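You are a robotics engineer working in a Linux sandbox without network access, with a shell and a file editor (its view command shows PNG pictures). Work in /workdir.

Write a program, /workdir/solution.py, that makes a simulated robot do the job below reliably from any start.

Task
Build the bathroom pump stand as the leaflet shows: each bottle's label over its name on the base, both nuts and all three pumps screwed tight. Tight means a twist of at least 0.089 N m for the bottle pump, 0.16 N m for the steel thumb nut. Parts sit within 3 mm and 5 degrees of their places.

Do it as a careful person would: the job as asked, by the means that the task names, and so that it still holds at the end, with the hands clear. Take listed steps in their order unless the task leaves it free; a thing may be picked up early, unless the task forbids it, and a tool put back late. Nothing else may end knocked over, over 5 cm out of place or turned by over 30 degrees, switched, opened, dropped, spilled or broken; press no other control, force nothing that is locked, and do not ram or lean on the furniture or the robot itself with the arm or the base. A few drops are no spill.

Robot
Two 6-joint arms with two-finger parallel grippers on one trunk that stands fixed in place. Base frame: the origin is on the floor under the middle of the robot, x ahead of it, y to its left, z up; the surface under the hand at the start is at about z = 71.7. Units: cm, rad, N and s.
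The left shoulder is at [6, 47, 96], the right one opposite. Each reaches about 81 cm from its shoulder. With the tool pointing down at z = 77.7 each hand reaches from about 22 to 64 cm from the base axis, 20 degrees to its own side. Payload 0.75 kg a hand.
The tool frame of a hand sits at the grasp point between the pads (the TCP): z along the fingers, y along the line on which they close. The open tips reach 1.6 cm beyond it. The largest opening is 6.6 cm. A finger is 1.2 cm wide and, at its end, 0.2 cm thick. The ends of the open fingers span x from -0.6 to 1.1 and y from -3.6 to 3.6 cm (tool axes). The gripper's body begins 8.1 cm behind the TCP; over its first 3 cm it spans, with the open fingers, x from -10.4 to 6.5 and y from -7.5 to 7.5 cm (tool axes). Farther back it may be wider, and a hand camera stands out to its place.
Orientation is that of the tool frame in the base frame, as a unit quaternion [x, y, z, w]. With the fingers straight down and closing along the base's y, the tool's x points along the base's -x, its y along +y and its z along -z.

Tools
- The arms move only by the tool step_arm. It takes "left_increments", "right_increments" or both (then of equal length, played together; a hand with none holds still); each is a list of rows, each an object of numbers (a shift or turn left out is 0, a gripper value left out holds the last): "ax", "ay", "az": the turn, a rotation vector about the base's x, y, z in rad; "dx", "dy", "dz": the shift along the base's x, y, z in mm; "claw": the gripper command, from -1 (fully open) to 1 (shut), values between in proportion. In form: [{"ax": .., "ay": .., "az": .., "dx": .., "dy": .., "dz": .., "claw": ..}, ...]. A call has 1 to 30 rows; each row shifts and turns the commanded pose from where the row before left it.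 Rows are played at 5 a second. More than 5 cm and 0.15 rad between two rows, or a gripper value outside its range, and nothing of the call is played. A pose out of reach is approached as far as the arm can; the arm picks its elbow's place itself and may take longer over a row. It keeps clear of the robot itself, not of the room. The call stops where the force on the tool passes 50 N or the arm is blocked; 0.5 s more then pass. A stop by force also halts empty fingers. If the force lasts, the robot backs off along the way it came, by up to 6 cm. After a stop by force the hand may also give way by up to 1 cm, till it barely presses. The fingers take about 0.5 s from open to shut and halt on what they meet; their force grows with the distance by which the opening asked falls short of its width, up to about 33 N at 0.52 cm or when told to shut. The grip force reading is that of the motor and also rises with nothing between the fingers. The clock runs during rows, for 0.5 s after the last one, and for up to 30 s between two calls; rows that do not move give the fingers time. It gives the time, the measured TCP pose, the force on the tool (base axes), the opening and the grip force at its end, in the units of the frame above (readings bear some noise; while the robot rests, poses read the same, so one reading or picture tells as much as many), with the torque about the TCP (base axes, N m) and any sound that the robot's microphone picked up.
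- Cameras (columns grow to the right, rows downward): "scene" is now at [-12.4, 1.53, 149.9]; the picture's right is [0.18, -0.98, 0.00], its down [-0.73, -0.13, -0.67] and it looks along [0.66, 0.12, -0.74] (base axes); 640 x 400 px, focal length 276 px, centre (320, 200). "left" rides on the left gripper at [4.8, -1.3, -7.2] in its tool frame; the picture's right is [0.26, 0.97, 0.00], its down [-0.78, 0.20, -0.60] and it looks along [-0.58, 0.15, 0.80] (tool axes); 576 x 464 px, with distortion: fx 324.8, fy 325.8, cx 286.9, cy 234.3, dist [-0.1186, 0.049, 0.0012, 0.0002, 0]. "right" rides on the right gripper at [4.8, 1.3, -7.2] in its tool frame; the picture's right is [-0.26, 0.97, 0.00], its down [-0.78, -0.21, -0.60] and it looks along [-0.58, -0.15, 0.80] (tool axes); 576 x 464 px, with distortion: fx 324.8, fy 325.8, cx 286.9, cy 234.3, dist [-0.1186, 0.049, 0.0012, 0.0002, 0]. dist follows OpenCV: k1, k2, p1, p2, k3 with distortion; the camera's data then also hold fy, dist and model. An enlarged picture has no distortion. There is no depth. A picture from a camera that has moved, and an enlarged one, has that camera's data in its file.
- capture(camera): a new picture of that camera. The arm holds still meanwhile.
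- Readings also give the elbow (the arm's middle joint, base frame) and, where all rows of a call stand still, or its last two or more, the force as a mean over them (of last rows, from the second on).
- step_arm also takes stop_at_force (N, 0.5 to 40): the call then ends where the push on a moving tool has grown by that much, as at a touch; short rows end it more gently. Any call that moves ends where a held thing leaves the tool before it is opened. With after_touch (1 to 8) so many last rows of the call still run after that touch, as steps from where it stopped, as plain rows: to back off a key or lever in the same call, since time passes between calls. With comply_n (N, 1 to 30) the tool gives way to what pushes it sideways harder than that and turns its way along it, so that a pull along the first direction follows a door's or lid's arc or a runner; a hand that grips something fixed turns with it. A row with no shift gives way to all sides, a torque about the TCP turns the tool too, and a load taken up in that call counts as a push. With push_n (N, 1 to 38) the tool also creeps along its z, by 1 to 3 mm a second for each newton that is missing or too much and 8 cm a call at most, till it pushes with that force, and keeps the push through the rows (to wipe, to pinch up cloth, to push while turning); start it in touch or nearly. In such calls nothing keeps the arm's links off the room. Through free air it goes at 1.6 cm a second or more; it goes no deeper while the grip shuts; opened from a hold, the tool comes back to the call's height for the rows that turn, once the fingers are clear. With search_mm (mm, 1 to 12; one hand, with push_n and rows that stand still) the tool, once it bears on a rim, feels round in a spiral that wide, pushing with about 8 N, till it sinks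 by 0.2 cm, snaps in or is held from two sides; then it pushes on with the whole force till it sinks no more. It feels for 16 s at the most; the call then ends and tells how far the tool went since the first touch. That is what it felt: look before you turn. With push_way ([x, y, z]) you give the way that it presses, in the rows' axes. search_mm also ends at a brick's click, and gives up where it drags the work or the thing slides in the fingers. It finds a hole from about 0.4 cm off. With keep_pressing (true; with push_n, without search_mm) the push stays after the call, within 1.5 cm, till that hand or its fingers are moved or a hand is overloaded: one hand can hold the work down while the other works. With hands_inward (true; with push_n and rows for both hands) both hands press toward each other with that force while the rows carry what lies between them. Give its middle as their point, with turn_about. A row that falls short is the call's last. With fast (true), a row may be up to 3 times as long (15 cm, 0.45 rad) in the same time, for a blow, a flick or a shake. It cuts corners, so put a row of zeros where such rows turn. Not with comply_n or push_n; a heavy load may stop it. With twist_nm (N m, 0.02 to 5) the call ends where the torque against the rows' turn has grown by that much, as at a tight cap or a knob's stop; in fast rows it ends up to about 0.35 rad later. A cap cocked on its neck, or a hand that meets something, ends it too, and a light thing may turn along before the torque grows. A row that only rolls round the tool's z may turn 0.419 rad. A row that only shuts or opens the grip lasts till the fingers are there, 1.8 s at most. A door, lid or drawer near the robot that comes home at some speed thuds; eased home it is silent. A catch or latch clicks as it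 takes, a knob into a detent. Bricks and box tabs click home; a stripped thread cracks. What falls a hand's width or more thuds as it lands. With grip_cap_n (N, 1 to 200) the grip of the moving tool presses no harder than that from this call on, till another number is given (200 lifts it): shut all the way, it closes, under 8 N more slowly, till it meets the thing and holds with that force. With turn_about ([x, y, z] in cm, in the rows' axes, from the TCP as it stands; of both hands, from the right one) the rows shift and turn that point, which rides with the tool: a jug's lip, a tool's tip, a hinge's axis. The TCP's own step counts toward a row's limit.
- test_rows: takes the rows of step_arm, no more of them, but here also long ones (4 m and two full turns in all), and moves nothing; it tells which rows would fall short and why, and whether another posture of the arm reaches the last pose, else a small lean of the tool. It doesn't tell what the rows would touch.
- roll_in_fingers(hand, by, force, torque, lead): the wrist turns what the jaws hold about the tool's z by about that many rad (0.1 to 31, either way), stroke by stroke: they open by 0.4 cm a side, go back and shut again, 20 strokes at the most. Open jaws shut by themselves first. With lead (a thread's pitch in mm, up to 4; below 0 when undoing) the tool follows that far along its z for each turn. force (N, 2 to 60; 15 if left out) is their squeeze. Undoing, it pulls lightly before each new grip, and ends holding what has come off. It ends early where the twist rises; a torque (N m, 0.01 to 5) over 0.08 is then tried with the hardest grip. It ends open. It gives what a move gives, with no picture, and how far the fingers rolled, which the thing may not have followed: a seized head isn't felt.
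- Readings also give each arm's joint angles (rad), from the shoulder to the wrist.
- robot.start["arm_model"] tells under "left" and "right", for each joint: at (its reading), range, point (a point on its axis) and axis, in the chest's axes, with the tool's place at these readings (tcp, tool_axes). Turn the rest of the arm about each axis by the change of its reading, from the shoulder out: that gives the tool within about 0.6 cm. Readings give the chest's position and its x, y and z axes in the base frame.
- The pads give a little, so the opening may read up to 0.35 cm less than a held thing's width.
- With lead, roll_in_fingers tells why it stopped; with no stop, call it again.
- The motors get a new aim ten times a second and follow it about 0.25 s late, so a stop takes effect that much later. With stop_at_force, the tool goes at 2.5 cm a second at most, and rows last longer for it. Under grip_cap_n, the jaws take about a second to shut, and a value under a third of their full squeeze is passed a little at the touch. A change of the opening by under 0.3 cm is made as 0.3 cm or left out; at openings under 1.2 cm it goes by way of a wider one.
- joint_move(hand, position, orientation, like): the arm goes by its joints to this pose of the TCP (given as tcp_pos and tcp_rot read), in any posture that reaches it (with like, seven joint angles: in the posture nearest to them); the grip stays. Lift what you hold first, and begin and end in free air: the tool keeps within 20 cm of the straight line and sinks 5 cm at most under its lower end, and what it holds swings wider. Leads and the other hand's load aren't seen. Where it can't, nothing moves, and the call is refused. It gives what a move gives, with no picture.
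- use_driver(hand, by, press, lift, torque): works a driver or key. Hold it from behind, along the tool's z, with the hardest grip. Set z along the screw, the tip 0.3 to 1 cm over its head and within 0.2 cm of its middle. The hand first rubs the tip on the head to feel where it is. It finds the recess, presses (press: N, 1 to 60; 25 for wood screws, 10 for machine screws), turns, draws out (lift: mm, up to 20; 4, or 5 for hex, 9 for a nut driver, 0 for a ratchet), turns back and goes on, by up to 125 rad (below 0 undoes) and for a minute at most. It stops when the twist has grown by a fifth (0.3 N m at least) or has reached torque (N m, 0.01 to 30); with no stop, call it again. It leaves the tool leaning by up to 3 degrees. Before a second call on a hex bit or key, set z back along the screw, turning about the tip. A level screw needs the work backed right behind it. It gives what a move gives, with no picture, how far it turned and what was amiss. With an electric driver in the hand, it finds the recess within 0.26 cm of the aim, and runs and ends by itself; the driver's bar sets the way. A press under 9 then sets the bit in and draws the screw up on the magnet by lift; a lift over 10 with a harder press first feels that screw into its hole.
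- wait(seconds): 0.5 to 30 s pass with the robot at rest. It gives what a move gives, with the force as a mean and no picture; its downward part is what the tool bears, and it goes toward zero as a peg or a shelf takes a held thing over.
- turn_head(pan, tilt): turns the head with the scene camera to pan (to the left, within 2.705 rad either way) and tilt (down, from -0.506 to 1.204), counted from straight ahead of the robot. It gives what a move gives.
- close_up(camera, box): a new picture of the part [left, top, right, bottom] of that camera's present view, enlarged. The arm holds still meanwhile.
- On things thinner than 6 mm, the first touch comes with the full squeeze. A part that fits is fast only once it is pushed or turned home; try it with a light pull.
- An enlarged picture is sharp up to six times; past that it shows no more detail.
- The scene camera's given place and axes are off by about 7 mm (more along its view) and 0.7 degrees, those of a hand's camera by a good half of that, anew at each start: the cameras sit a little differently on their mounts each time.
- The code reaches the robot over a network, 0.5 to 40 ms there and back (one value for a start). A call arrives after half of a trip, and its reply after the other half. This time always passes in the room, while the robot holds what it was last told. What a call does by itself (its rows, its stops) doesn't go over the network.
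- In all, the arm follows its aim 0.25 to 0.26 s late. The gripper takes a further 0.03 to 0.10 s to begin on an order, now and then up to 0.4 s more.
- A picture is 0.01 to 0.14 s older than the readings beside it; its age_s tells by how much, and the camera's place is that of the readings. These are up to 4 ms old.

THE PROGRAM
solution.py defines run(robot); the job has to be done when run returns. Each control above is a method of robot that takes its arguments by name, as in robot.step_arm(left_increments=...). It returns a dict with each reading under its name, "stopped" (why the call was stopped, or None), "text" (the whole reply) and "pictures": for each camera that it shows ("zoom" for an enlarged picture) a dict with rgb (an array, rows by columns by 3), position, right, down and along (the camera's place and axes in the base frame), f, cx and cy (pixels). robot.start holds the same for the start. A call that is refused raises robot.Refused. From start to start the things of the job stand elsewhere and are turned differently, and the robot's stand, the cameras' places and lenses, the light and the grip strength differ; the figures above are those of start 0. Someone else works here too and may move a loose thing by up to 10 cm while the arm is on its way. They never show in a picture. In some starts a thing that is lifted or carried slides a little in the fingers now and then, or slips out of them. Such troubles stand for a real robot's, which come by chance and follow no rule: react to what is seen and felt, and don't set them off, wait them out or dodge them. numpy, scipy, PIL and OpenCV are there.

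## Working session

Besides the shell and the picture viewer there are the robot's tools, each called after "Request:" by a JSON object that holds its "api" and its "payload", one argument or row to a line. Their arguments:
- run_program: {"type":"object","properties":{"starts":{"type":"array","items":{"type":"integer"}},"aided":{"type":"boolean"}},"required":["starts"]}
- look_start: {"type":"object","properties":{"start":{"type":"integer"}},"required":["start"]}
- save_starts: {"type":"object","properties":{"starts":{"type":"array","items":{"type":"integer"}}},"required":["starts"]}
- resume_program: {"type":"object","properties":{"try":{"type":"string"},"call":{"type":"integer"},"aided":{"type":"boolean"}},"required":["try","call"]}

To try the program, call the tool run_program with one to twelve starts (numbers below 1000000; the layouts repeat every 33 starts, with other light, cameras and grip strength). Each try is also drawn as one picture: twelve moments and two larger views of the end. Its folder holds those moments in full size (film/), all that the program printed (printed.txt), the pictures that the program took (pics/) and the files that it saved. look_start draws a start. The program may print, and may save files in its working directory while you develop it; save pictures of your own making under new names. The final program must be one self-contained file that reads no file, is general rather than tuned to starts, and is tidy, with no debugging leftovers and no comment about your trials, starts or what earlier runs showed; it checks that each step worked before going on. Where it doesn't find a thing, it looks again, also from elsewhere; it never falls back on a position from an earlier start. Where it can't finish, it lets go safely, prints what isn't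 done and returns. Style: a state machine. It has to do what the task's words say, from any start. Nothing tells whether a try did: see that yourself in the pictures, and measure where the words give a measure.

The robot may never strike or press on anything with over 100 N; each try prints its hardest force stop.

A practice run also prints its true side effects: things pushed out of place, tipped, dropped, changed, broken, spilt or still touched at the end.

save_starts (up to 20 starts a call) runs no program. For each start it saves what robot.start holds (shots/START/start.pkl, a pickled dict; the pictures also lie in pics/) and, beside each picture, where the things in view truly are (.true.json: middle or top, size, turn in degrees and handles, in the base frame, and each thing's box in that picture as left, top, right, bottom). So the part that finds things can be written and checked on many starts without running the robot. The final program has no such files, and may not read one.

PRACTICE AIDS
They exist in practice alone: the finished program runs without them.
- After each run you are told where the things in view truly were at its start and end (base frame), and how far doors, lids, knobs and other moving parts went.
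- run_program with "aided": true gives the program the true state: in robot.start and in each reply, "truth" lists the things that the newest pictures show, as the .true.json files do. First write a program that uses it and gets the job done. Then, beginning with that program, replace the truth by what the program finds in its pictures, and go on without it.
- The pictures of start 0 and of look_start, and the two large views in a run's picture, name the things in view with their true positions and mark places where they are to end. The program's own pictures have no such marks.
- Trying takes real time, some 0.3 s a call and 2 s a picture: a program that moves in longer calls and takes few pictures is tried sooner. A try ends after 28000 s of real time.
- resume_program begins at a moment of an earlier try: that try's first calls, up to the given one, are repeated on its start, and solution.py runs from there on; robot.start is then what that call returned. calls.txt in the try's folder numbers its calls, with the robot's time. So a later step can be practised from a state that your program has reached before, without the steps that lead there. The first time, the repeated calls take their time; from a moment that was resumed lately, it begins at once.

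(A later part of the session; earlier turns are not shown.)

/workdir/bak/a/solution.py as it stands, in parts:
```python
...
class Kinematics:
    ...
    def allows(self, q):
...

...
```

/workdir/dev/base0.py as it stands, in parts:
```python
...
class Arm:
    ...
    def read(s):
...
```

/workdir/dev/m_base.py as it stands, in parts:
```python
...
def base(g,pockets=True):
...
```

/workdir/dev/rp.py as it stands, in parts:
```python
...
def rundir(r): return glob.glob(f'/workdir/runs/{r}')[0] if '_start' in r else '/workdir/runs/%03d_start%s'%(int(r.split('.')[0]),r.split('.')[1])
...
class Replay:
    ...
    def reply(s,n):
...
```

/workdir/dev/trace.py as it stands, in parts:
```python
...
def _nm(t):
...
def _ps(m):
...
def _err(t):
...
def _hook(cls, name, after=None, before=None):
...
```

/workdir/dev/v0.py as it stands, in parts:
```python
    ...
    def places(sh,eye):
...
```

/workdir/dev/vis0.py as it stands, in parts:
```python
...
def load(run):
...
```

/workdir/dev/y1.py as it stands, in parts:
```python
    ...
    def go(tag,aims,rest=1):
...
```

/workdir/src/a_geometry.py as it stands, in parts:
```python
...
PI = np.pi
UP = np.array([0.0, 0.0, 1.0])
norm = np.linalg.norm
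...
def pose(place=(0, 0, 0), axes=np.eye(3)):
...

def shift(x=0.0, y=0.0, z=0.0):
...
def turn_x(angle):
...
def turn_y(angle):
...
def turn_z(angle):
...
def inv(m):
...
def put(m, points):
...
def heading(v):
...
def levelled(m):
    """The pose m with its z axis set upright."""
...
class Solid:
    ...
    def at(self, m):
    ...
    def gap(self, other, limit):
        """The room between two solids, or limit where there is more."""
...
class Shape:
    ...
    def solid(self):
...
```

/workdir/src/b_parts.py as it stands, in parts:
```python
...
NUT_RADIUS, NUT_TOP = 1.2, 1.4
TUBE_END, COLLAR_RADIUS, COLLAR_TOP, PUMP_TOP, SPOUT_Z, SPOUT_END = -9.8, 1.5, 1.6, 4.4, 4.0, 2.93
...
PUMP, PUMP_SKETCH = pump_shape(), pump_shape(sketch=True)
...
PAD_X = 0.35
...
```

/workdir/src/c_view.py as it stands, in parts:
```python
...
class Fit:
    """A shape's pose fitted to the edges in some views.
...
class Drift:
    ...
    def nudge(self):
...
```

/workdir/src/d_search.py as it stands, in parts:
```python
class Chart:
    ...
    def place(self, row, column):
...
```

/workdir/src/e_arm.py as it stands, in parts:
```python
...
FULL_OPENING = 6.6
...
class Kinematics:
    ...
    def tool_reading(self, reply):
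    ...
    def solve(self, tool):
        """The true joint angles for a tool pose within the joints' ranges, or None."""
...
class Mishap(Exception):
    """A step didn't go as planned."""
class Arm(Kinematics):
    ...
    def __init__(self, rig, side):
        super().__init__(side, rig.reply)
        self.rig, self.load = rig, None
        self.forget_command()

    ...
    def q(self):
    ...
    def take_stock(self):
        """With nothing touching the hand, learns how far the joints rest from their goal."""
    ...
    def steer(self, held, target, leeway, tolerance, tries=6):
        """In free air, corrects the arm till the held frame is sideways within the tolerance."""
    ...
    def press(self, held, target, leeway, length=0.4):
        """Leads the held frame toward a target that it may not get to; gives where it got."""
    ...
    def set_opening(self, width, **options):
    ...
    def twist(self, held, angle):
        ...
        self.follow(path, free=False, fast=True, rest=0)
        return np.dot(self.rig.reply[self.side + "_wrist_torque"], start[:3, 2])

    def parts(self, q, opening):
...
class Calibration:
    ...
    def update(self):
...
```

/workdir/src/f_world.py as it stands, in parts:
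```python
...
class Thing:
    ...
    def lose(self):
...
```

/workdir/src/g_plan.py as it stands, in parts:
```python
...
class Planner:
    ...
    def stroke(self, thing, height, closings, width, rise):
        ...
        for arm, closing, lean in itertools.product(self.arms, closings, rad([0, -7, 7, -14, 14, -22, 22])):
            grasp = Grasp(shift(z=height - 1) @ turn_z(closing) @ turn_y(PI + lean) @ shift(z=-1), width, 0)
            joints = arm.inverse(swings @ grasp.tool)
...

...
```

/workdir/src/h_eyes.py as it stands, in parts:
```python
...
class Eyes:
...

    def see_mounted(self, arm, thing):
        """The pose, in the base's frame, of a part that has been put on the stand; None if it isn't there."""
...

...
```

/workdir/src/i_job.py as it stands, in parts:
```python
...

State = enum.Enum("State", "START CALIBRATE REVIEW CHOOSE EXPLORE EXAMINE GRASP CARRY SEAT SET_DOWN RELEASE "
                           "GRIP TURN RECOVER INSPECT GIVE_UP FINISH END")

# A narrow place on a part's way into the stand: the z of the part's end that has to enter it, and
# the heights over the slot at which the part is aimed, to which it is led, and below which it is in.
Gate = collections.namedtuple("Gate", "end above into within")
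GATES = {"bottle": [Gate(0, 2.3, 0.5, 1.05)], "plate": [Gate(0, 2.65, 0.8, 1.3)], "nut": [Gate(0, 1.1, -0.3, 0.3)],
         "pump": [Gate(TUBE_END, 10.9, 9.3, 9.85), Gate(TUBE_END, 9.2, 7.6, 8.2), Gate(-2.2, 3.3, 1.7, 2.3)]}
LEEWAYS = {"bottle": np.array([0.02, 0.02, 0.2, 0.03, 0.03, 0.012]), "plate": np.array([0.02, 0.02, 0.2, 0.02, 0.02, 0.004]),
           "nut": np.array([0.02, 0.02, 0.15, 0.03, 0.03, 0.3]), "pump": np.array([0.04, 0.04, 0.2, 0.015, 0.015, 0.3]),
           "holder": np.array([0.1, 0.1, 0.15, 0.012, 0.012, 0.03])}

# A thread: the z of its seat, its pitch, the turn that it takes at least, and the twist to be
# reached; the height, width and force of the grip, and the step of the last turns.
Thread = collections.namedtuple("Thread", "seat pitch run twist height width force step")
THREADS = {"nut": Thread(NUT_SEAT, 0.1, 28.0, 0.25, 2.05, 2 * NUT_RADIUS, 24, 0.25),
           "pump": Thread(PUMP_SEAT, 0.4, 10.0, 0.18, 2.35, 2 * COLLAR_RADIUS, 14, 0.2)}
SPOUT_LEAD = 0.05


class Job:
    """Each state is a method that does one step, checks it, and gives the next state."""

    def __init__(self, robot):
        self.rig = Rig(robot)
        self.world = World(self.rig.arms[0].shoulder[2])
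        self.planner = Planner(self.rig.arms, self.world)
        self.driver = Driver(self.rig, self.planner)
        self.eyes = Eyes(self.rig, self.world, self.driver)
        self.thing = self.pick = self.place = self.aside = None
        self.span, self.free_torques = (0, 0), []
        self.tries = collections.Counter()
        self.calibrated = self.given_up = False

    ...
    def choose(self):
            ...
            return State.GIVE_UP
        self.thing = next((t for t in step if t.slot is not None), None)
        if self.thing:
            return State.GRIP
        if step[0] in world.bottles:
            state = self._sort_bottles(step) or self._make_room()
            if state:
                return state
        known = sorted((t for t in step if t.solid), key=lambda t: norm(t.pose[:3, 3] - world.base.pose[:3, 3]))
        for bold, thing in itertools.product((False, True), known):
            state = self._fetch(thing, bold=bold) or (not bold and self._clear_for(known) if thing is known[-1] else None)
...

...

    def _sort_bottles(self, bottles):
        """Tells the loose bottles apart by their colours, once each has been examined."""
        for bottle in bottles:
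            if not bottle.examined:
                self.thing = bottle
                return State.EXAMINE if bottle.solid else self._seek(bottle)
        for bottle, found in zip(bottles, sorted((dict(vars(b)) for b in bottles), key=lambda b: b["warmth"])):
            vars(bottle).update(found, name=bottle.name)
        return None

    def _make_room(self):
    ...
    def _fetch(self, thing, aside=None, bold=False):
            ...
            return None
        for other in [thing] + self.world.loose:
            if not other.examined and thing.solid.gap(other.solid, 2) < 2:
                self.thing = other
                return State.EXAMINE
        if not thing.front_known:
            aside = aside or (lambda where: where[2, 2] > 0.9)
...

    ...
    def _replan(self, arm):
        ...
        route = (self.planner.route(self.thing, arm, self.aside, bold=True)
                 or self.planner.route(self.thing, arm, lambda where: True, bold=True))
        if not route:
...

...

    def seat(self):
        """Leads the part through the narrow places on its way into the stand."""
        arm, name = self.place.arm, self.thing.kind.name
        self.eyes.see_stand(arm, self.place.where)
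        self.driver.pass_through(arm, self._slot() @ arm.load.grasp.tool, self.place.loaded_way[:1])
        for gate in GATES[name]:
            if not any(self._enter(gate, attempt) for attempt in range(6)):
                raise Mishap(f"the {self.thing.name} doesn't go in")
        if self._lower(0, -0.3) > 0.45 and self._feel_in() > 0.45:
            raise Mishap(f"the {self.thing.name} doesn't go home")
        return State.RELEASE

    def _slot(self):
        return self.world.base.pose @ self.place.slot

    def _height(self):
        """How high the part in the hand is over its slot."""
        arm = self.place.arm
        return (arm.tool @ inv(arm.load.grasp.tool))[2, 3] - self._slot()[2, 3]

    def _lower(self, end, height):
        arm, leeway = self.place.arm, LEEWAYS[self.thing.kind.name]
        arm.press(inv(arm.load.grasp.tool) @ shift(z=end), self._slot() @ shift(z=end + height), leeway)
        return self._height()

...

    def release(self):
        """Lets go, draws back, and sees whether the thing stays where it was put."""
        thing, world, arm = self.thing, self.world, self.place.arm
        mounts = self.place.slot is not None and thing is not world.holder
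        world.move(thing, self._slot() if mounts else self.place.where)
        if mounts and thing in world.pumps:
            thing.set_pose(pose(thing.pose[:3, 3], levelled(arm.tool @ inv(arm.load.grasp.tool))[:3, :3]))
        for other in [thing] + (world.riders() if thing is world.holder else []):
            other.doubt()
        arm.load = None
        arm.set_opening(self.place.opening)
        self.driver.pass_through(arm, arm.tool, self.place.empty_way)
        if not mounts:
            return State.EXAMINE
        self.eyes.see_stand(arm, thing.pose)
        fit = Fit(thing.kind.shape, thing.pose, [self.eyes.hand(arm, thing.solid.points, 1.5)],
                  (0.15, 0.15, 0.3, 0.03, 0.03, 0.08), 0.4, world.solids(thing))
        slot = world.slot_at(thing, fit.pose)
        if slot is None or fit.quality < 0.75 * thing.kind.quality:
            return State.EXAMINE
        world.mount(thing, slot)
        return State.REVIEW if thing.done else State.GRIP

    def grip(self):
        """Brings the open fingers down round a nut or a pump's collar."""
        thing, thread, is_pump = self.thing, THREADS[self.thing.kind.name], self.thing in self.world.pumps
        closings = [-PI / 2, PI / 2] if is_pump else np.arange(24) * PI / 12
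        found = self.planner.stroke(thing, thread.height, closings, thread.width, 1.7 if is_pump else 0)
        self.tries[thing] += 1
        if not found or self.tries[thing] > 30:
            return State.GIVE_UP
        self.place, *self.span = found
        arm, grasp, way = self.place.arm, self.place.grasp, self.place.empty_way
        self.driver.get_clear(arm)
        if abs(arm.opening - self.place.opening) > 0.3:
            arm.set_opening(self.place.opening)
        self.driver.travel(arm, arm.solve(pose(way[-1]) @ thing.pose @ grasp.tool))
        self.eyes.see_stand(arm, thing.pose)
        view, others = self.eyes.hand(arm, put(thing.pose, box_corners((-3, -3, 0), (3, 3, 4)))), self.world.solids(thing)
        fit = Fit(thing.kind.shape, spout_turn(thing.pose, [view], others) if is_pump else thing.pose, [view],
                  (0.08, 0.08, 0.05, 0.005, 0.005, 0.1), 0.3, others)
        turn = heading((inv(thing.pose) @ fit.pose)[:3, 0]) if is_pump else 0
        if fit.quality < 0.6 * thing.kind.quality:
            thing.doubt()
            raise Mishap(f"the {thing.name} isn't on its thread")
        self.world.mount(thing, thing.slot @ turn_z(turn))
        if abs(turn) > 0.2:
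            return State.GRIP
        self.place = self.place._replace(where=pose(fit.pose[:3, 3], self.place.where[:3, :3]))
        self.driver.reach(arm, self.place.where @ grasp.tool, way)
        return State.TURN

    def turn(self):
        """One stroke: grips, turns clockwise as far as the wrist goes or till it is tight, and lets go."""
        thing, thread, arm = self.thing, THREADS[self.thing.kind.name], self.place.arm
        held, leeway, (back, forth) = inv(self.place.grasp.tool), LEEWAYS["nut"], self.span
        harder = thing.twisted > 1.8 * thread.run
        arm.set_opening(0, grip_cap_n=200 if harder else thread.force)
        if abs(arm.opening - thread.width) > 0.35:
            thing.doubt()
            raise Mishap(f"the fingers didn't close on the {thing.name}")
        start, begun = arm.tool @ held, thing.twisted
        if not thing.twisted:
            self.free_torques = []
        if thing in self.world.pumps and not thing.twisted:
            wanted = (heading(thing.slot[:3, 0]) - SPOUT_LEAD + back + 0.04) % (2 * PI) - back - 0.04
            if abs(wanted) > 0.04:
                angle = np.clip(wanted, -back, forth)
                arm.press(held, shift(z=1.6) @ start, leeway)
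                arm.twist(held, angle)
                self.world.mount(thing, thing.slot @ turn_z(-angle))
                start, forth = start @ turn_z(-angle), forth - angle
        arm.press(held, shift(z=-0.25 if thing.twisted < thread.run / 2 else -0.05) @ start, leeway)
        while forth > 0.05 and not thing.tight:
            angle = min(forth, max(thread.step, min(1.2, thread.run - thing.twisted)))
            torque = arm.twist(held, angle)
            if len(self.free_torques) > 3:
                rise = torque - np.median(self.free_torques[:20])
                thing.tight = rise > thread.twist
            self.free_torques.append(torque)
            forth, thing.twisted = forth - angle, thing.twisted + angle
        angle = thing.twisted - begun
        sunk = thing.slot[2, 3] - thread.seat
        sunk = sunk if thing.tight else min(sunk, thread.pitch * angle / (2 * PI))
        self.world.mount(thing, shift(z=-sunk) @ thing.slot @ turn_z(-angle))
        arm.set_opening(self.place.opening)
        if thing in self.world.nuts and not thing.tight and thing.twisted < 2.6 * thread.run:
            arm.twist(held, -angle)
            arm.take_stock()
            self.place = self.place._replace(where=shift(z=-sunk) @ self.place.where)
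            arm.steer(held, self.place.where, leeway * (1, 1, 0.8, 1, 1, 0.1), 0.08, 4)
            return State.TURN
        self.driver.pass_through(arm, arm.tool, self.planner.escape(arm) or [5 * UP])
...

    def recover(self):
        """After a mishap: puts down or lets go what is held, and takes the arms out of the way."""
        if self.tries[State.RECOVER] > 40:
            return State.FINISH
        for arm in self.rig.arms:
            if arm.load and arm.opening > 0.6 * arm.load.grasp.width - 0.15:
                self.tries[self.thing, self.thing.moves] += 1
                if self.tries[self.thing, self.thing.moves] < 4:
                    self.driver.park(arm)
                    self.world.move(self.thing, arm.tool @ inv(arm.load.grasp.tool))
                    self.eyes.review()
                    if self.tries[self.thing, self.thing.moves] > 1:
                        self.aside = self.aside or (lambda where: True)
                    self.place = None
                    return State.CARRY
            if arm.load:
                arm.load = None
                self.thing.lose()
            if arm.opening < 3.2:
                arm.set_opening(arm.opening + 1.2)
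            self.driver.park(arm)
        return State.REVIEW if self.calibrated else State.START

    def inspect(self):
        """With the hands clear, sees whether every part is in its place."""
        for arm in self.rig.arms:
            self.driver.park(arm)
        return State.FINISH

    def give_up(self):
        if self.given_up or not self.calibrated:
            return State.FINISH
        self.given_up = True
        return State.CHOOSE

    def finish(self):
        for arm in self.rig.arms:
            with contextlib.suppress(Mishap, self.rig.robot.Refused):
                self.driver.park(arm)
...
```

```bash
cd /workdir && cat dev/trace.py tools/build.py tools/snap.py tools/t.sh tools/ed.py dev/rp.py; ls runs | tail -12
```

```text
import pickle as _pk, time as _time, traceback as _tb, sys as _sys, io as _io, zlib as _zl, base64 as _b64, types as _ty
np.set_printoptions(precision=2, suppress=True, linewidth=220)
_G = globals(); _OUT = []; _REC = [None]; _ECHO = [False]
def _log(*a):
    r = _REC[0]; s = f'{r.n:4d} {r.clock:6.0f} ' if r else ''
    s += ' '.join(str(x) for x in a); _OUT.append(s)
    if _ECHO[0]: print(s)
def _strip(r):
    r = dict(r); r['pictures'] = {k: {a: b for a, b in p.items() if a != 'rgb'} for k, p in r.get('pictures', {}).items()}; return r
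class _Rec:
    def __init__(s, robot, n=0):
        s.r = robot; s.log = []; s.Refused = robot.Refused; s.start = robot.start; s.n = n; s.clock = robot.start.get('clock', 0); s.truth = []
    def __getattr__(s, name):
        if name.startswith('_'): raise AttributeError(name)
        def f(**kw):
            try: r = getattr(s.r, name)(**kw)
            except s.Refused as e:
                s.log.append((s.n, name, kw, str(e))); raise
            s.n += 1; s.clock = r.get('clock', s.clock); s.log.append((s.n, name, kw, _strip(r)))
            if r.get('pictures') and 'truth' in r: s.truth = r['truth']
            return r
        return f
def _anything(where): return True
class _P(_pk.Pickler):
    def persistent_id(s, o):
        if isinstance(o, _Rec): return ('r', '')
        if isinstance(o, Kind): return ('k', o.name)
        if isinstance(o, State): return ('s', o.name)
        if isinstance(o, View): return ('v', (o.camera.tolist(),))
        if isinstance(o, (type, Shape)) and id(o) in s.names: return ('g', s.names[id(o)])
        if isinstance(o, functools.partial) or isinstance(o, _ty.FunctionType) and o.__globals__ is _G: return ('g', '_anything')
        if isinstance(o, np.ndarray) and o.ndim == 3 and o.size > 400000: return ('z', o.shape)
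class _U(_pk.Unpickler):
    def persistent_load(s, k):
        a, b = k
        if a == 'v': return View(dict(rgb=np.zeros((4, 4, 3)), f=1, cx=0, cy=0), np.array(b[0]))
        return s.robot if a == 'r' else KINDS[b] if a == 'k' else State[b] if a == 's' else np.zeros(b, np.uint8) if a == 'z' else _G[b]
def _dump(job):
    f = _io.BytesIO(); p = _P(f); p.names = {id(v): k for k, v in _G.items() if isinstance(v, Shape) or isinstance(v, type) and v.__module__ in (_G['__name__'], '__main__', 'builtins') and not hasattr(__import__('builtins'), k)}
    p.dump(job); return _zl.compress(f.getvalue(), 1)
def _load(b, robot):
    u = _U(_io.BytesIO(_zl.decompress(b))); u.robot = robot; return u.load()
def _nm(t):
    if t is None: return '-'
    W = _JOB[0].world; L = W.nuts if t in W.nuts else W.pumps if t in W.pumps else None
    return t.name.split()[0] + (str(L.index(t)) if L else '')
def _ps(m):
    if m is None: return 'None'
    tilt = np.degrees(np.arccos(np.clip(m[2, 2], -1, 1)))
    return f'({m[0,3]:.2f},{m[1,3]:.2f},{m[2,3]:.2f} y{np.degrees(heading(m[:3, 0] if tilt < 45 else m[:3, 2])):.1f} t{tilt:.1f})'
def _ds(a, b):
    d = difference(a, b); return f'd[{d[0]:.2f} {d[1]:.2f} {d[2]:.2f}|' + ' '.join(f'{x:.1f}' for x in np.degrees(d[3:])) + ']'
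def _vs(v):
    if v is None: return '-'
    z = (v.where @ v.grasp.tool)[:3, 2]
    return f"{v.arm.side[0]} w{v.grasp.width:.1f} t{np.degrees(np.arccos(np.clip(-z[2],-1,1))):.0f} o{v.opening-v.grasp.width:.1f} c{v.cost:.1f}" + (f' slot{v.slot[0,3]:.0f}' if v.slot is not None else f" @{v.where[0,3]:.0f},{v.where[1,3]:.0f}")
_TN = {'bottle': ('square', (0, 0, 6.7)), 'plate': ('collar plate', (0, 0, .25)), 'nut': ('steel thumb', (0, 0, .7)), 'pump': ('bottle pump', (0, -.72, -2.7)), 'holder': ('wooden pump', (0, 0, 5.35)), 'base': ('pump stand base', (0, 0, 6.9)), 'leaflet': ('pump stand leaf', (0, 0, 13.3))}
def _err(t):
    if t is None or t.pose is None or not _REC[0]: return ''
    key, c = _TN[t.kind.name]; c = put(t.pose, c); L = [x for x in _REC[0].truth if x['name'].startswith(key)]
    if not L: return ''
    x = min(L, key=lambda x: norm(c - x['centre'])); return f"ERR{c - x['centre']} y{x['yaw']:.0f} t{x['tilt']}"
_JOB = [None]
def _hook(cls, name, after=None, before=None):
    if not hasattr(cls, name): return
    old = getattr(cls, name)
    def new(*a, **k):
        t0 = _time.process_time(); memo = before(*a, **k) if before else None
        r = old(*a, **k)
        if after:
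            try: s = after(r, memo, *a, **k)
            except Exception as e: s = 'hookfail ' + repr(e)
            dt = _time.process_time() - t0
            if s: _log(' ' + name.strip('_').replace('init', ''), s, f'cpu{dt:.0f}' if dt > 3 else '')
        return r
    setattr(cls, name, new)
_SH = {id(v): k for k, v in _G.items() if isinstance(v, Shape)}
def _fit(r, m, f, shape, guess, views, *a, **k):
    who = _sys._getframe(2).f_code.co_name
    if who not in ('_search', '<genexpr>', 'review') and shape is not HOLDER: return f'fit<{who}> {_SH.get(id(shape), "")} q{f.quality:.2f} n{f.count} {_ds(f.pose, guess)}'
_hook(Fit, '__init__', _fit)
def _world(*a, **k): return ' '.join(f'{_nm(t)}' + ('?' if t.pose is None else f'({t.pose[0,3]:.0f},{t.pose[1,3]:.0f})') for t in _JOB[0].world.things if t.slot is None)
_hook(Eyes, 'find', _world)
_hook(Eyes, 'examine', lambda r, m, s, t, *a, **k: f'{_nm(t)} {_ps(t.pose)} {_err(t)} w{t.warmth:.2f} front{t.front_known}')
_hook(Eyes, 'adjust', lambda r, m, s, t, *a, **k: f'{_nm(t)} {r} {_ps(t.pose)} {_err(t)}' if t.pose is not m else '', lambda s, t, *a, **k: t.pose)
_hook(Eyes, 'see_load', lambda r, m, s, arm, *a, **k: f'{_ps(arm.load.thing.pose)} {_err(arm.load.thing)} open{arm.opening}')
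_hook(Eyes, 'calibrate', lambda r, m, s: f'{r} {_ps(s.world.base.pose)} {_err(s.world.base)} pockets {np.array(s.world.pockets)} scene {_ds(s.scene_error, EYE)}')
_hook(Calibration, 'update', lambda r, m, s: f'{norm(s.misfits(), axis=1).round(1)}' if len(s.sights) % 8 == 0 else '')
_hook(Planner, 'route', lambda r, m, s, t, bearer=None, aside=None, bold=False, **k: f'{_nm(t)} {"held " * bool(bearer)}{"aside " * bool(aside)}{"bold " * bool(bold)}' + (f'{_vs(r[0])} -> {_vs(r[1])}' if r else 'None'))
_hook(Planner, 'blockers', lambda r, m, s, t, *a, **k: f'{_nm(t)}: {[_nm(x) for x in r]}')
_hook(Planner, 'stroke', lambda r, m, s, t, *a: f'{_nm(t)} ' + (f'{_vs(r[0])} {r[1]:.1f} {r[2]:.1f}' if r else 'None'))
_hook(Arm, 'steer', lambda r, m, s, held, target, *a, **k: f'{_REC[0].n - m} steps, miss {_ds(s.tool @ held, target)}', lambda *a, **k: _REC[0].n)
_hook(Arm, 'press', lambda r, m, s, held, target, *a, **k: f'miss {_ds(s.tool @ held, target)} F{s.rig.reply[s.side + "_wrist_force"]}')
_hook(Arm, 'set_opening', lambda r, m, s, w, **k: f'{s.side} {w:.1f} -> {s.opening} grip{s.rig.reply[s.side + "_grip_force"]}' if w == 0 else '')
_hook(Arm, 'twist', lambda r, m, s, held, angle, *a, **k: f'{angle:.2f} torque {r:.2f} z{(s.tool @ held)[2,3]:.2f}')
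_hook(Job, '_feel_in', lambda r, m, s, *a: f'{r:.2f} ' + s.rig.reply['text'][:160].replace('\n', ' '))
_SNAPS = []; _STOP = _G.get('STOP', None)
class _Halt(BaseException): pass
def _state(name):
    old = getattr(Job, name.lower())
    def new(job):
        rec = _REC[0]
        if _STOP and _STOP(job, name, rec): raise _Halt()
        if rec and not _ECHO[0]: _SNAPS.append((rec.n, name, _dump(job)))
        _log(name, _nm(job.thing)); t0 = _time.process_time()
        try: return old(job)
        except Exception as e:
            _log('!!', name, _nm(job.thing), repr(e)[:200], '@', '<'.join(f.name for f in _tb.extract_tb(e.__traceback__)[:0:-1] if f.name != 'new')); raise
    setattr(Job, name.lower(), new)
for _s in State:
    if _s.name != 'END': _state(_s.name)
def run(robot):
    rec = _REC[0] = _Rec(robot); t0 = _time.process_time(); say = print
    _G['print'] = lambda *a: _log('PRINT', *a)
    try:
        if 'SNAP' in _G:
            rec.n, name, blob = _pk.loads(_zl.decompress(_b64.b64decode(SNAP)))
            job = _JOB[0] = _load(blob, rec)
            if 'PATCH' in _G: name = PATCH(job) or name
            job.run(State[name])
        else:
            job = _JOB[0] = Job(rec); job.run()
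    except _Halt: _log('HALT')
    except BaseException: _log('!! CRASH', _tb.format_exc()); say(_tb.format_exc()[-700:])
    finally:
        _G['print'] = say
        open('trace.txt', 'w').write('\n'.join(_OUT) + '\n'); _pk.dump((rec.start, rec.log), open('log.pkl', 'wb')); _pk.dump(_SNAPS, open('snaps.pkl', 'wb'))
        say(f'calls {rec.n} clock {rec.clock:.0f} cpu {_time.process_time() - t0:.0f} mishaps {sum("!!" in l for l in _OUT)}', _OUT[-1][12:300])
# usage: build.py [extra files...] [name=pickle ...] [-upto X]
import sys,glob,base64,zlib
src=sorted(glob.glob('/workdir/src/*.py'));args=sys.argv[1:]
if '-upto' in args:
    i=args.index('-upto');src=[f for f in src if f.split('/')[-1][0]<=args[i+1]];del args[i:i+2]
out=''.join(open(f).read() for f in src)
for a in args:
    if '=' in a:
        n,f=a.split('=');out+=f'\n{n}={base64.b64encode(zlib.compress(open(f,"rb").read()))!r}\n'
    else: out+=open(a).read()
open('/workdir/solution.py','w').write(out);compile(out,'solution.py','exec');print(len(out.splitlines()),'lines')
# snap.py RUN.START CALL [STATE] -> dev/snap.pkl, prints the call to resume from
import sys,pickle
r,s=sys.argv[1].split('.');S=pickle.load(open('/workdir/runs/%03d_start%s/snaps.pkl'%(int(r),s),'rb'))
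x=[x for x in S if x[0]<=int(sys.argv[2]) and (len(sys.argv)<4 or x[1]==sys.argv[3])][-1];pickle.dump(x,open('/workdir/dev/snap.pkl','wb'));print(x[0],x[1],len(x[2]))
# t.sh RUN.START FROM TO [exclude regex] [width]
r=$(printf "%03d" ${1%.*}); awk -v a=$2 -v b=$3 '$1>=a && $1<=b' /workdir/runs/${r}_start${1#*.}/trace.txt | sed 's/__init__ //; s/  */ /g' | grep -Ev "HOLDER|adjust holder|CHOOSE|PRINT [a-z]|${4:-zzzz}" | cut -c1-${5:-150}
import re
def sub(f,old,new,count=1):
    import glob
    p=glob.glob(f'/workdir/src/{f}_*.py')[0] if len(f)==1 else '/workdir/'+f;s=open(p).read()
    assert s.count(old)>=1,('missing',f,old[:80]); assert count==0 or s.count(old)==count,('ambiguous',f,old[:80],s.count(old))
    open(p,'w').write(s.replace(old,new))
def setdef(f,name,new):
    """replaces def/class `name` (any indentation) up to the next thing of the same or lower indentation"""
    import glob
    p=glob.glob(f'/workdir/src/{f}_*.py')[0];L=open(p).read().split('\n')
    hits=[i for i,l in enumerate(L) if re.match(r'\s*(def|class) '+name+r'\b',l)];assert len(hits)==1,(name,hits);i=hits[0];ind=len(L[i])-len(L[i].lstrip())
    j=i+1
    while j<len(L) and (not L[j].strip() or len(L[j])-len(L[j].lstrip())>ind): j+=1
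    while not L[j-1].strip(): j-=1
    new=new.strip('\n').split('\n') if new.strip() else []
    if not new: j+=1+(ind==0)
    open(p,'w').write('\n'.join(L[:i]+new+L[j:]))
# offline replay helpers: job,name=at('028_start0',call); play(job,name,nstates)
exec(open('/workdir/dev/lib.py').read())
exec(compile(open('/workdir/dev/trace.py').read(),'/workdir/dev/trace.py','exec'))
_ECHO[0]=True
def rundir(r): return glob.glob(f'/workdir/runs/{r}')[0] if '_start' in r else '/workdir/runs/%03d_start%s'%(int(r.split('.')[0]),r.split('.')[1])
def picture(run,n,name):
    return cv2.imread(f'{run}/pics/{n:03d}_{name}.png')[...,::-1].copy()
class Diverged(BaseException): pass
class Replay:
    class Refused(Exception): pass
    def __init__(s,run,n):
        s.run=run;s.start,L=pickle.load(open(run+'/log.pkl','rb'));s.all=L;s.L=[x for x in L if x[0]>n or (x[0]==n and isinstance(x[3],str))]
        s.picno={};k=0
        for x in L:
            if not isinstance(x[3],str) and x[3]['pictures']: k+=1;s.picno[x[0]]=k
    def reply(s,n):
        r=dict(next(x[3] for x in s.all if x[0]==n and not isinstance(x[3],str)));r['pictures']={k:dict(p,rgb=picture(s.run,PICNO(s,n),k)) for k,p in r['pictures'].items()};return r
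    def __getattr__(s,name):
        def f(**kw):
            if not s.L or s.L[0][1]!=name: raise Diverged(name)
            n,_,k,r=s.L.pop(0)
            if isinstance(r,str): raise s.Refused(r)
            return s.reply(n)
        return f
def PICNO(s,n): return sorted({int(os.path.basename(f).split('_')[0]) for f in glob.glob(s.run+'/pics/*.png')})[s.picno[n]]
def at(run,call):
    run=rundir(run);S=pickle.load(open(run+'/snaps.pkl','rb'))
    n,name,b=[x for x in S if x[0]<=call][-1] if isinstance(call,int) else [x for x in S if x[0]<=call[0] and x[1]==call[1]][-1]
    rec=_REC[0]=_Rec(Replay(run,n),n);job=_JOB[0]=_load(b,rec);return job,name
def play(job,name,count=1):
    try:
        for _ in range(count):
            try: name=getattr(job,name.lower())().name
            except Mishap: name='RECOVER'
    except Diverged as e: print('diverged',e)
    return name
FITS=[]
_hook(Fit,'__init__',lambda r,m,f,shape,guess,views,spread,reach=.5,others=(),*a,**k: FITS.append((f,shape,guess,views,others)))
def showfit(k,s=1,g=.7):
    f,shape,guess,views,others=FITS[k];ims=[]
    for v in views:
        im=gam(cv2.resize(np.clip(v.rgb[...,::-1],0,255).astype(np.uint8),None,fx=s,fy=s,interpolation=cv2.INTER_CUBIC),g);draw(v,shape,guess,im,s,(255,255,0),others);ims.append(draw(v,shape,f.pose,im,s,(255,0,255),others))
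    return ims
022_start0
023_start0
024_start0
025_start0
026_start0
027_start0
028_start10
028_start3
029_start10
029_start3
030_start10
030_start3
```

View /workdir/start0/pics/000_scene.png

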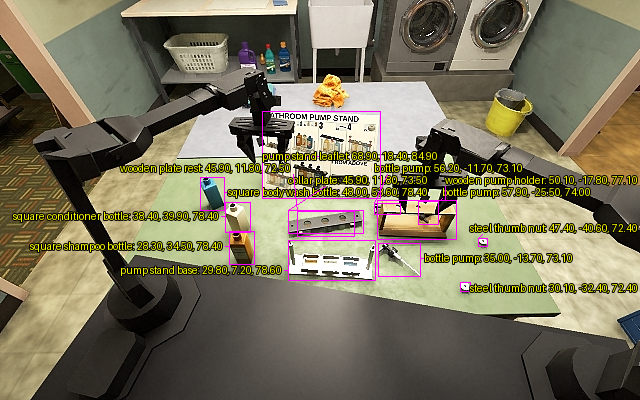

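```bash
cd /workdir && cat > dev/q_1.py <<'E'
exec(open('/workdir/dev/rp.py').read())
run=rundir('28.10');start,L=pickle.load(open(run+'/log.pkl','rb'))
R={x[0]:x[3] for x in L if not isinstance(x[3],str)}
out=[]
for l in open(run+'/trace.txt'):
    p=l.split()
    if len(p)>2 and p[2]=='twist':
        n=int(p[0]);r=R[n];side=[k for k in next(x[2] for x in L if x[0]==n) if 'incr' in k][0].split('_')[0]
        z=Rotation.from_quat(r[side+'_tcp_rot']).as_matrix()[:,2]
        out.append(f"{p[3]}:{p[5]}/{-np.dot(r[side+'_wrist_torque'],z):.3f}/{r[side+'_gripper_width']}")
print(' '.join(out))
E
OMP_NUM_THREADS=1 python3 dev/q_1.py
```

```text
1.20:0.18/0.182/2.34 1.20:0.12/0.123/2.34 1.20:0.16/0.160/2.34 1.20:0.12/0.121/2.34 0.90:0.10/0.104/2.34 -5.70:-0.13/-0.130/3.85 1.20:0.10/0.105/2.38 1.20:0.16/0.165/2.38 1.20:0.15/0.153/2.38 1.20:0.14/0.141/2.34 0.90:0.11/0.112/2.34 -5.70:-0.11/-0.111/3.74 1.20:0.12/0.124/2.38 1.20:0.10/0.107/2.38 1.20:0.14/0.139/2.38 1.20:0.13/0.130/2.38 0.90:0.15/0.149/2.38 -5.70:-0.09/-0.091/3.78 1.20:0.12/0.122/2.42 1.20:0.16/0.162/2.42 1.20:0.13/0.133/2.42 1.20:0.12/0.119/2.42 0.90:0.11/0.117/2.42 -5.70:-0.12/-0.119/3.81 1.20:0.15/0.152/2.42 1.20:0.15/0.150/2.42 1.20:0.14/0.148/2.42 1.20:0.16/0.160/2.42 0.40:0.15/0.149/2.42 0.25:0.12/0.122/2.42 0.25:0.11/0.113/2.42 -5.70:-0.11/-0.109/3.81 0.25:0.15/0.156/2.42 0.25:0.12/0.127/2.42 0.25:0.09/0.096/2.42 0.25:0.12/0.125/2.42 0.25:0.15/0.153/2.42 0.25:0.13/0.133/2.42 0.25:0.17/0.172/2.42 0.25:0.17/0.173/2.42 0.25:0.16/0.161/2.42 0.25:0.13/0.134/2.42 0.25:0.10/0.105/2.42 0.25:0.14/0.149/2.42 0.25:0.17/0.173/2.42 0.25:0.14/0.151/2.42 0.25:0.16/0.166/2.42 0.25:0.12/0.126/2.42 0.25:0.16/0.165/2.42 0.25:0.16/0.167/2.42 0.25:0.15/0.154/2.42 0.25:0.17/0.164/2.42 0.25:0.11/0.114/2.42 0.25:0.10/0.105/2.42 0.20:0.16/0.165/2.42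 -5.70:-0.13/-0.127/3.81 0.25:0.13/0.139/2.34 0.25:0.14/0.147/2.34 0.25:0.16/0.166/2.34 0.25:0.12/0.125/2.34 0.25:0.09/0.096/2.34 0.25:0.12/0.126/2.34 0.25:0.18/0.182/2.34 0.25:0.14/0.142/2.34 0.25:0.18/0.184/2.34 0.25:0.20/0.205/2.34 0.25:0.16/0.165/2.34 0.25:0.12/0.123/2.34 0.25:0.18/0.184/2.34 0.25:0.30/0.304/2.34 0.25:0.37/0.374/2.34 0.25:0.29/0.294/2.34 0.25:0.12/0.115/2.27 0.25:0.09/0.085/2.06 0.25:0.24/0.238/1.71 0.25:0.40/0.401/2.38
```

```bash
cd /workdir && cat > /tmp/e1.py <<'E'
exec(open('/workdir/tools/ed.py').read())
s=open('/workdir/src/i_job.py').read()
a=s.index('State = enum');b=s.index('class Job:')
s=s[:a]+'''State = enum.Enum("State", "START CALIBRATE REVIEW CHOOSE EXPLORE EXAMINE GRASP CARRY SEAT SET_DOWN RELEASE "
                           "GRIP TURN RECOVER PUT_BACK INSPECT GIVE_UP FINISH END")

# A narrow place on a part's way into the stand: the z of the part's end that has to enter it, and
# the heights over the slot at which the part is aimed, to which it is led, and below which it is in.
Gate = collections.namedtuple("Gate", "end above into within")
GATES = {"bottle": [Gate(0, 2.3, 0.5, 1.05), Gate(0, 1.0, -0.3, 0.45)],
         "plate": [Gate(0, 2.75, 1.5, 2.0), Gate(0, 2.0, 0.8, 1.3), Gate(0, 1.0, -0.3, 0.45)],
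         "nut": [Gate(0, 1.2, -0.1, 0.5)],
         "pump": [Gate(TUBE_END, 10.9, 9.3, 9.85), Gate(TUBE_END, 9.2, 7.6, 8.2), Gate(-2.2, 3.3, 1.7, 2.3),
                  Gate(0, 1.2, -0.3, 0.35)]}
LEEWAYS = {"bottle": np.array([0.02, 0.02, 0.2, 0.03, 0.03, 0.012]),
           "plate": np.array([0.02, 0.02, 0.2, 0.02, 0.02, 0.004]),
           "nut": np.array([0.02, 0.02, 0.15, 0.03, 0.03, 0.3]),
           "pump": np.array([0.04, 0.04, 0.2, 0.015, 0.015, 0.3]),
           "holder": np.array([0.1, 0.1, 0.15, 0.012, 0.012, 0.03])}

# A thread: the z of its seat, its pitch, the turn that it takes at least, the twist that counts as
# tight and the one that is aimed at; the height, width and force of the grip.
Thread = collections.namedtuple("Thread", "seat pitch run tight aim height width force")
THREADS = {"nut": Thread(NUT_SEAT, 0.1, 34.0, 0.16, 0.26, 2.05, 2 * NUT_RADIUS, 200),
           "pump": Thread(PUMP_SEAT, 0.4, 10.5, 0.089, 0.18, 2.35, 2 * COLLAR_RADIUS, 14)}
SPOUT_LEAD = 0.05


def anywhere(_):
    return True


'''+s[b:]
open('/workdir/src/i_job.py','w').write(s)
sub('i','''        self.span, self.free_torques = (0, 0), []
''','''        self.span, self.offset = (0, 0), EYE
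''')
sub('i','''        self.thing = next((t for t in step if t.slot is not None), None)
        if self.thing:
            return State.GRIP
''','''        self.thing = next((t for t in step if t.slot is not None), None)
        if self.thing:
            return State.GRIP
        strangers = [t for t in world.loose + [world.holder] if t.solid and not t.examined]
        if strangers and not self.given_up:
            hands = [arm.tool[:3, 3] for arm in self.rig.arms]
            self.thing = min(strangers, key=lambda t: norm(hands - t.pose[:3, 3], axis=1).min())
            return State.EXAMINE
''')
setdef('i','_sort_bottles','''
    def _sort_bottles(self, bottles):
        """Tells the loose bottles apart by their colours, once all are found."""
        for bottle in bottles:
            if bottle.pose is None:
                return self._seek(bottle)
        for bottle, found in zip(bottles, sorted((dict(vars(b)) for b in bottles), key=lambda b: b["warmth"])):
            vars(bottle).update(found, name=bottle.name)
        return None
''')
sub('i','''        for other in [thing] + self.world.loose:
            if not other.examined and thing.solid.gap(other.solid, 2) < 2:
                self.thing = other
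                return State.EXAMINE
''','')
sub('i','self.planner.route(self.thing, arm, lambda where: True, bold=True))','self.planner.route(self.thing, arm, anywhere, bold=True))')
setdef('i','seat','''
    def seat(self):
        """Leads the part through one narrow place after another; where it hangs, lifts it and aims anew."""
        arm, gates, misses, aimed = self.place.arm, GATES[self.thing.kind.name], 0, False
        self.offset = EYE
        self.eyes.see_stand(arm, self.place.where)
        self.driver.pass_through(arm, self._slot() @ arm.load.grasp.tool, self.place.loaded_way[:1])
        while self._height() > gates[-1].within:
            gate = next(gate for gate in gates if self._height() > gate.within)
            if not aimed:
                self._aim(gate)
            aimed = self._lower(gate.end, gate.into) < gate.within or (misses % 3 == 2 and self._feel_in() < gate.within)
            if not aimed:
                misses += 1
                self._lower(gate.end, gate.above + 0.2)
                arm.take_stock()
                if misses > 11:
                    raise Mishap(f"the {self.thing.name} doesn't go in")
                self.offset = pose(put(turn_z(2.4 * misses), (0.12 * (misses > 2), 0, 0)))
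        if self._height() > 0.2:
            self._lower(0, gates[-1].into - 0.15)
        return State.RELEASE
''')
setdef('i','_slot','''
    def _slot(self):
        return self.world.base.pose @ self.offset @ self.place.slot
''')
setdef('i','_enter','')
sub('i','''    def _lower(self, end, height):''','''    def _aim(self, gate):
        arm, aim = self.place.arm, shift(z=gate.end + gate.above)
        self.eyes.see_load(arm)
        self.eyes.see_stand(arm, self._slot() @ aim)
        arm.steer(inv(arm.load.grasp.tool) @ shift(z=gate.end), self._slot() @ aim, LEEWAYS[self.thing.kind.name], 0.08, 5)

    def _lower(self, end, height):''')
setdef('i','release','''
    def release(self):
        """Lets go, draws back, and sees whether the thing stays where it was put."""
        thing, world, arm = self.thing, self.world, self.place.arm
        mounts = self.place.slot is not None and thing is not world.holder
        world.move(thing, world.base.pose @ self.place.slot if mounts else self.place.where)
        if mounts and thing in world.pumps:
            thing.set_pose(pose(thing.pose[:3, 3], levelled(arm.tool @ inv(arm.load.grasp.tool))[:3, :3]))
        for other in [thing] + (world.riders() if thing is world.holder else []):
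            other.doubt()
        arm.load, thing.twisted = None, 0.0
        arm.set_opening(self.place.opening)
        self.driver.pass_through(arm, arm.tool, self.place.empty_way)
        if not (mounts and self._still_mounted(arm)):
            return State.EXAMINE
        return State.REVIEW if thing.done else State.GRIP

    def _still_mounted(self, arm):
        """Looks at the part on the stand and notes how it sits; gives its pose as seen, or None."""
        seen = self.eyes.see_mounted(arm, self.thing)
        slot = None if seen is None else self.world.slot_at(self.thing, seen)
        if slot is None:
            self.thing.doubt()
            return False
        self.world.mount(self.thing, slot)
        self.thing.set_pose(pose(seen[:3, 3], self.thing.pose[:3, :3]))
        return True
''')
setdef('i','grip','''
    def grip(self):
        """Brings the open fingers down round a nut or a pump's collar."""
        thing, thread, is_pump = self.thing, THREADS[self.thing.kind.name], self.thing in self.world.pumps
        closings = [-PI / 2, PI / 2] if is_pump else np.arange(24) * PI / 12
        found = self.planner.stroke(thing, thread.height, closings, thread.width, 1.7 if is_pump else 0)
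        self.tries[thing] += 1
        if not found or self.tries[thing] > 30:
            return State.GIVE_UP
        self.place, *self.span = found
        arm, grasp, way = self.place.arm, self.place.grasp, self.place.empty_way
        self.driver.get_clear(arm)
        if abs(arm.opening - self.place.opening) > 0.3:
            arm.set_opening(self.place.opening)
        self.driver.travel(arm, arm.solve(pose(way[-1]) @ thing.pose @ grasp.tool))
        if not arm.idle_torques:
            arm.feel_idling()
        if not self._still_mounted(arm):
            raise Mishap(f"the {thing.name} isn't on its thread")
        if not is_pump:
            thing.slot = pose(thing.slot[:3, 3], self.place.slot[:3, :3])
        elif abs(heading((inv(self.place.slot) @ thing.slot)[:3, 0])) > 0.2:
            return State.GRIP
        self.place = self.place._replace(where=pose(thing.pose[:3, 3], self.place.where[:3, :3]))
        self.driver.reach(arm, self.place.where @ grasp.tool, way)
        return State.TURN
''')
setdef('i','turn','''
    def turn(self):
        """One stroke: grips, turns clockwise as far as the wrist goes or till it is tight, and lets go."""
        thing, thread, arm = self.thing, THREADS[self.thing.kind.name], self.place.arm
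        held, leeway, forth = inv(self.place.grasp.tool), LEEWAYS["nut"], self.span[1]
        arm.set_opening(0, grip_cap_n=200 if thing.twisted > 1.6 * thread.run else thread.force)
        if abs(arm.opening - thread.width) > 0.35:
            thing.doubt()
            raise Mishap(f"the fingers didn't close on the {thing.name}")
        start = arm.tool @ held
        if thing in self.world.pumps and not thing.twisted:
            angle = self._aim_spout(held, start)
            start, forth = start @ turn_z(-angle), forth - angle
        arm.press(held, shift(z=-0.25 if thing.twisted < thread.run / 2 else -0.05) @ start, leeway)
        angle, stopped = self._screw(held, forth)
        sunk = min(thing.slot[2, 3] - thread.seat, thread.pitch * angle / (2 * PI))
        self.world.mount(thing, shift(z=-sunk) @ thing.slot @ turn_z(-angle))
        arm.set_opening(self.place.opening)
        if thing in self.world.nuts and not stopped and thing.twisted < 1.4 * thread.run:
            arm.twist(held, -angle)
            arm.take_stock()
            self.place = self.place._replace(where=shift(z=-sunk) @ self.place.where)
            arm.steer(held @ shift(z=1), self.place.where @ shift(z=1), leeway * (1, 1, 0.8, 1, 1, 0.1), 0.1, 3)
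            return State.TURN
        self.driver.pass_through(arm, arm.tool, self.planner.escape(arm) or [5 * UP])
        if not self._still_mounted(arm):
            raise Mishap(f"the {thing.name} has left its thread")
        thing.tight = thing.tight and thing.slot[2, 3] < thread.seat + 0.25
        if thing.twisted > 3 * thread.run and not thing.tight:
            return State.GIVE_UP
        return State.REVIEW if thing.tight else State.GRIP

    def _aim_spout(self, held, start):
        """Lifts a pump off its thread and turns it so that the spout will end at the front; gives the turn."""
        thing, arm, (back, forth) = self.thing, self.place.arm, self.span
        wanted = (heading(thing.slot[:3, 0]) - SPOUT_LEAD + back + 0.04) % (2 * PI) - back - 0.04
        if abs(wanted) < 0.04:
            return 0.0
        angle = np.clip(wanted, -back, forth)
        arm.press(held, shift(z=1.6) @ start, LEEWAYS["nut"])
        arm.twist(held, angle)
        self.world.mount(thing, thing.slot @ turn_z(-angle))
        return angle

    def _screw(self, held, room):
        """Turns in ever smaller steps as the seat comes near; gives the turn, and whether the part has stopped."""
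        thing, thread, arm = self.thing, THREADS[self.thing.kind.name], self.place.arm
        twists, angle = [0.0] * 6, 0.0
        while room - angle > 0.05:
            step = min(room - angle, 0.07 if twists[-1] > 0.08 else np.clip(thread.run - thing.twisted, 0.2, 1.2))
            twists.append(arm.twist(held, step) - np.median(arm.idle_torques))
            angle, thing.twisted = angle + step, thing.twisted + step
            reached = min(twists[-2:]) > thread.aim or twists[-1] > thread.aim + 0.06
            if reached or min(twists[-6:]) > 0.1 or arm.opening < thread.width - 0.35:
                thing.tight = reached or np.mean(sorted(twists)[-3:]) > thread.tight + 0.05
                return angle, True
        return angle, False
''')
setdef('i','recover','''
    def recover(self):
        """After a mishap: tries again with what is held, or puts it down; takes empty hands out of the way."""
        for arm in self.rig.arms:
            if arm.holds:
                self.tries[self.thing, self.thing.moves] += 1
                tries = self.tries[self.thing, self.thing.moves]
                if tries < 3:
                    self.driver.get_clear(arm)
                    self.world.move(self.thing, arm.tool @ inv(arm.load.grasp.tool))
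                    self.eyes.review()
                    self.place, self.aside = None, self.aside or (anywhere if tries > 1 else None)
                    if self.world.base.solid and (tries == 1 or self.thing is not self.world.plate):
                        return State.CARRY
                if tries < 6:
                    return State.PUT_BACK
            if arm.load:
                arm.load = None
                self.thing.lose()
            if arm.opening < FULL_OPENING - 0.3 and self.rig.reply[arm.side + "_grip_force"] > 5:
                arm.set_opening(arm.opening + 1.2)
        if self.tries[State.RECOVER] > 60:
            return State.FINISH
        for arm in self.rig.arms:
            self.driver.park(arm)
        return State.REVIEW if self.calibrated else State.START

    def put_back(self):
        """Takes the hand back to where it gripped, and as far down as its load allows."""
        arm, way = self.pick.arm, self.pick.loaded_way
        where = self.pick.where @ self.pick.grasp.tool @ inv(arm.load.grasp.tool)
        sag = arm.load.body.at(self.pick.where).low[2] - arm.load.body.at(where).low[2]
        self.place = self.pick._replace(where=shift(z=max(sag, 0)) @ where, slot=None)
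        tool = self.place.where @ arm.load.grasp.tool
        self.driver.travel(arm, arm.solve(pose(way[-1]) @ tool))
        self.driver.pass_through(arm, tool, [way[0], 0.1 * UP])
        return State.RELEASE
''')
setdef('i','inspect','''
    def inspect(self):
        """With the hands clear, sees whether every part is still in its place."""
        for arm in self.rig.arms:
            self.driver.park(arm)
        self.eyes.review()
        for thing in self.eyes.misplaced() if self.world.base.solid else []:
            self.tries[State.INSPECT, thing] += 1
            if self.tries[State.INSPECT, thing] < 2:
                thing.doubt()
        finished = all(t.done for t in self.world.parts) and not self.world.holder_away
        return State.FINISH if finished else State.CHOOSE
''')
sub('i','''        """Looks at the part on the stand and notes how it sits; gives its pose as seen, or None."""''','''        """Looks at the part on the stand and notes how it sits; tells whether it is in its place."""''')
setdef('h','see_mounted','''
    def _fit_mounted(self, thing, guess, views):
        """The pose of a part that should be on the stand, or None if it isn't there."""
        others = self.world.solids(thing)
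        if thing in self.world.pumps:
            guess = Fit(PUMP_SKETCH, guess, views, (0.1, 0.1, 0.4, 0.02, 0.02, 0.001), 0.6, others).pose
            guess = spout_turn(guess, views, others)
        fit = Fit(thing.kind.shape, guess, views, (0.15, 0.15, 0.3, 0.03, 0.03, 0.08), 0.4, others)
        return fit.pose if fit.quality > 0.75 * thing.kind.quality else None

    def see_mounted(self, arm, thing):
        local = inv(self.world.base.pose) @ thing.pose
        views = self.see_stand(arm, thing.pose)
        return self._fit_mounted(thing, self.world.base.pose @ local, views)

    def misplaced(self):
        """The mounted parts that the scene camera doesn't find in their places."""
        views = [self.scene(FINISHED_STAND.at(self.world.base.pose).points, 0.5)]
        seen = {thing: self._fit_mounted(thing, thing.pose, views) for thing in self.world.mounted}
        return [thing for thing, where in seen.items() if where is None or self.world.slot_at(thing, where) is None]
''')
sub('e','''        self.rig, self.load = rig, None
''','''        self.rig, self.load, self.idle_torques = rig, None, []
''')
sub('e','''        return np.dot(self.rig.reply[self.side + "_wrist_torque"], start[:3, 2])
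''','''        return -np.dot(self.rig.reply[self.side + "_wrist_torque"], self.tool_reading(self.rig.reply)[:3, 2])

    def feel_idling(self):
        """In free air, learns the torque that the wrist reads from its own friction."""
        way = np.sign(self.q[5]) * self.sign
        self.idle_torques += [abs(self.twist(turn_x(PI), way * angle)) for angle in [-0.1] * 4 + [0.1] * 4]
''')
sub('g','''            grasp = Grasp(shift(z=height - 1) @ turn_z(closing) @ turn_y(PI + lean) @ shift(z=-1), width, 0)''','''            grasp = Grasp(shift(z=height - 1) @ turn_z(closing) @ turn_y(PI + lean) @ shift(-PAD_X, 0, -1), width, 0)''')
E
python3 /tmp/e1.py && grep -n "def twist" -A22 src/e_arm.py
```

```text
264:    def twist(self, held, angle):
265-        """Turns the held frame clockwise about its z axis; gives the torque that then acts against it."""
266-        q = self.true_joints(self.goal)
267-        start = self.forward(q) @ held
268-        targets = np.array([start @ turn_z(-step) for step in np.linspace(0, angle, int(abs(angle) / 0.41) + 2)[1:]])
269-        path = self.inverse(targets @ inv(held))
270-        if not (self.slack(path) > -0.07).all():
271-            raise Mishap("the hand can't turn that far")
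272-        if abs(held[2, 2]) > 0.998:
273-            leeway = np.array([0.01, 0.01, 0.1, 0.06, 0.06, 0.01])
274-            path = [self.fine_step(np.r_[q[:3], exact[3:]], held, target, leeway) for exact, target in zip(path, targets)]
275-        self.follow(path, free=False, fast=True, rest=0)
276-        return -np.dot(self.rig.reply[self.side + "_wrist_torque"], self.tool_reading(self.rig.reply)[:3, 2])
277-
278-    def feel_idling(self):
279-        """In free air, learns the torque that the wrist reads from its own friction."""
280-        way = np.sign(self.q[5]) * self.sign
281-        self.idle_torques += [abs(self.twist(turn_x(PI), way * angle)) for angle in [-0.1] * 4 + [0.1] * 4]
282-
283-    def parts(self, q, opening):
284-        """The solids of fingers, palm and forearm."""
285-        _, elbow, _, tool = self.frames(q)
286-        return [fingers_solid(round(opening, 1)).at(tool), PALM.at(tool), FOREARM_SOLID.at(elbow)]
```

```bash
cd /workdir && cat > /tmp/e2.py <<'E'
exec(open('/workdir/tools/ed.py').read())
sub('e','self.rig, self.load, self.idle_torques = rig, None, []','self.rig, self.load, self.idle_torque = rig, None, None')
sub('e','self.idle_torques += [abs(self.twist(turn_x(PI), way * angle)) for angle in [-0.1] * 4 + [0.1] * 4]','self.idle_torque = np.mean([abs(self.twist(turn_x(PI), way * angle)) for angle in [-0.1] * 4 + [0.1] * 4])')
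sub('i','np.median(arm.idle_torques)','arm.idle_torque')
sub('i','        if not arm.idle_torques:','        if arm.idle_torque is None or self.tries[thing] == 1:')
sub('i','''        if not is_pump:
            thing.slot = pose(thing.slot[:3, 3], self.place.slot[:3, :3])
        elif abs(''','''        if is_pump and abs(''')
sub('dev/trace.py','''_hook(Eyes, 'calibrate',''','''_hook(Eyes, 'see_stand', lambda r, m, s, *a, **k: f'{_ps(s.world.base.pose)} {_err(s.world.base)} drift{s.drift.nudge[[0,1,2]]} {np.degrees(s.drift.nudge[5]):.2f}')
_hook(Eyes, '_fit_mounted', lambda r, m, s, t, *a, **k: f'{_nm(t)} ' + (_ps(inv(s.world.base.pose) @ r) if r is not None else 'None'))
_hook(Job, '_lower', lambda r, m, s, end, h: f'to {h:.2f} at {r:.2f}')
_hook(Job, '_screw', lambda r, m, s, *a: f'{r[0]:.2f} {r[1]} total {s.thing.twisted:.1f} tight {s.thing.tight} idle {s.place.arm.idle_torque:.3f}')
_hook(Eyes, 'calibrate',''')
E
python3 /tmp/e2.py && python3 tools/build.py dev/trace.py && python3 -m pyflakes solution.py 2>/dev/null | head
```

```text
2664 lines
```

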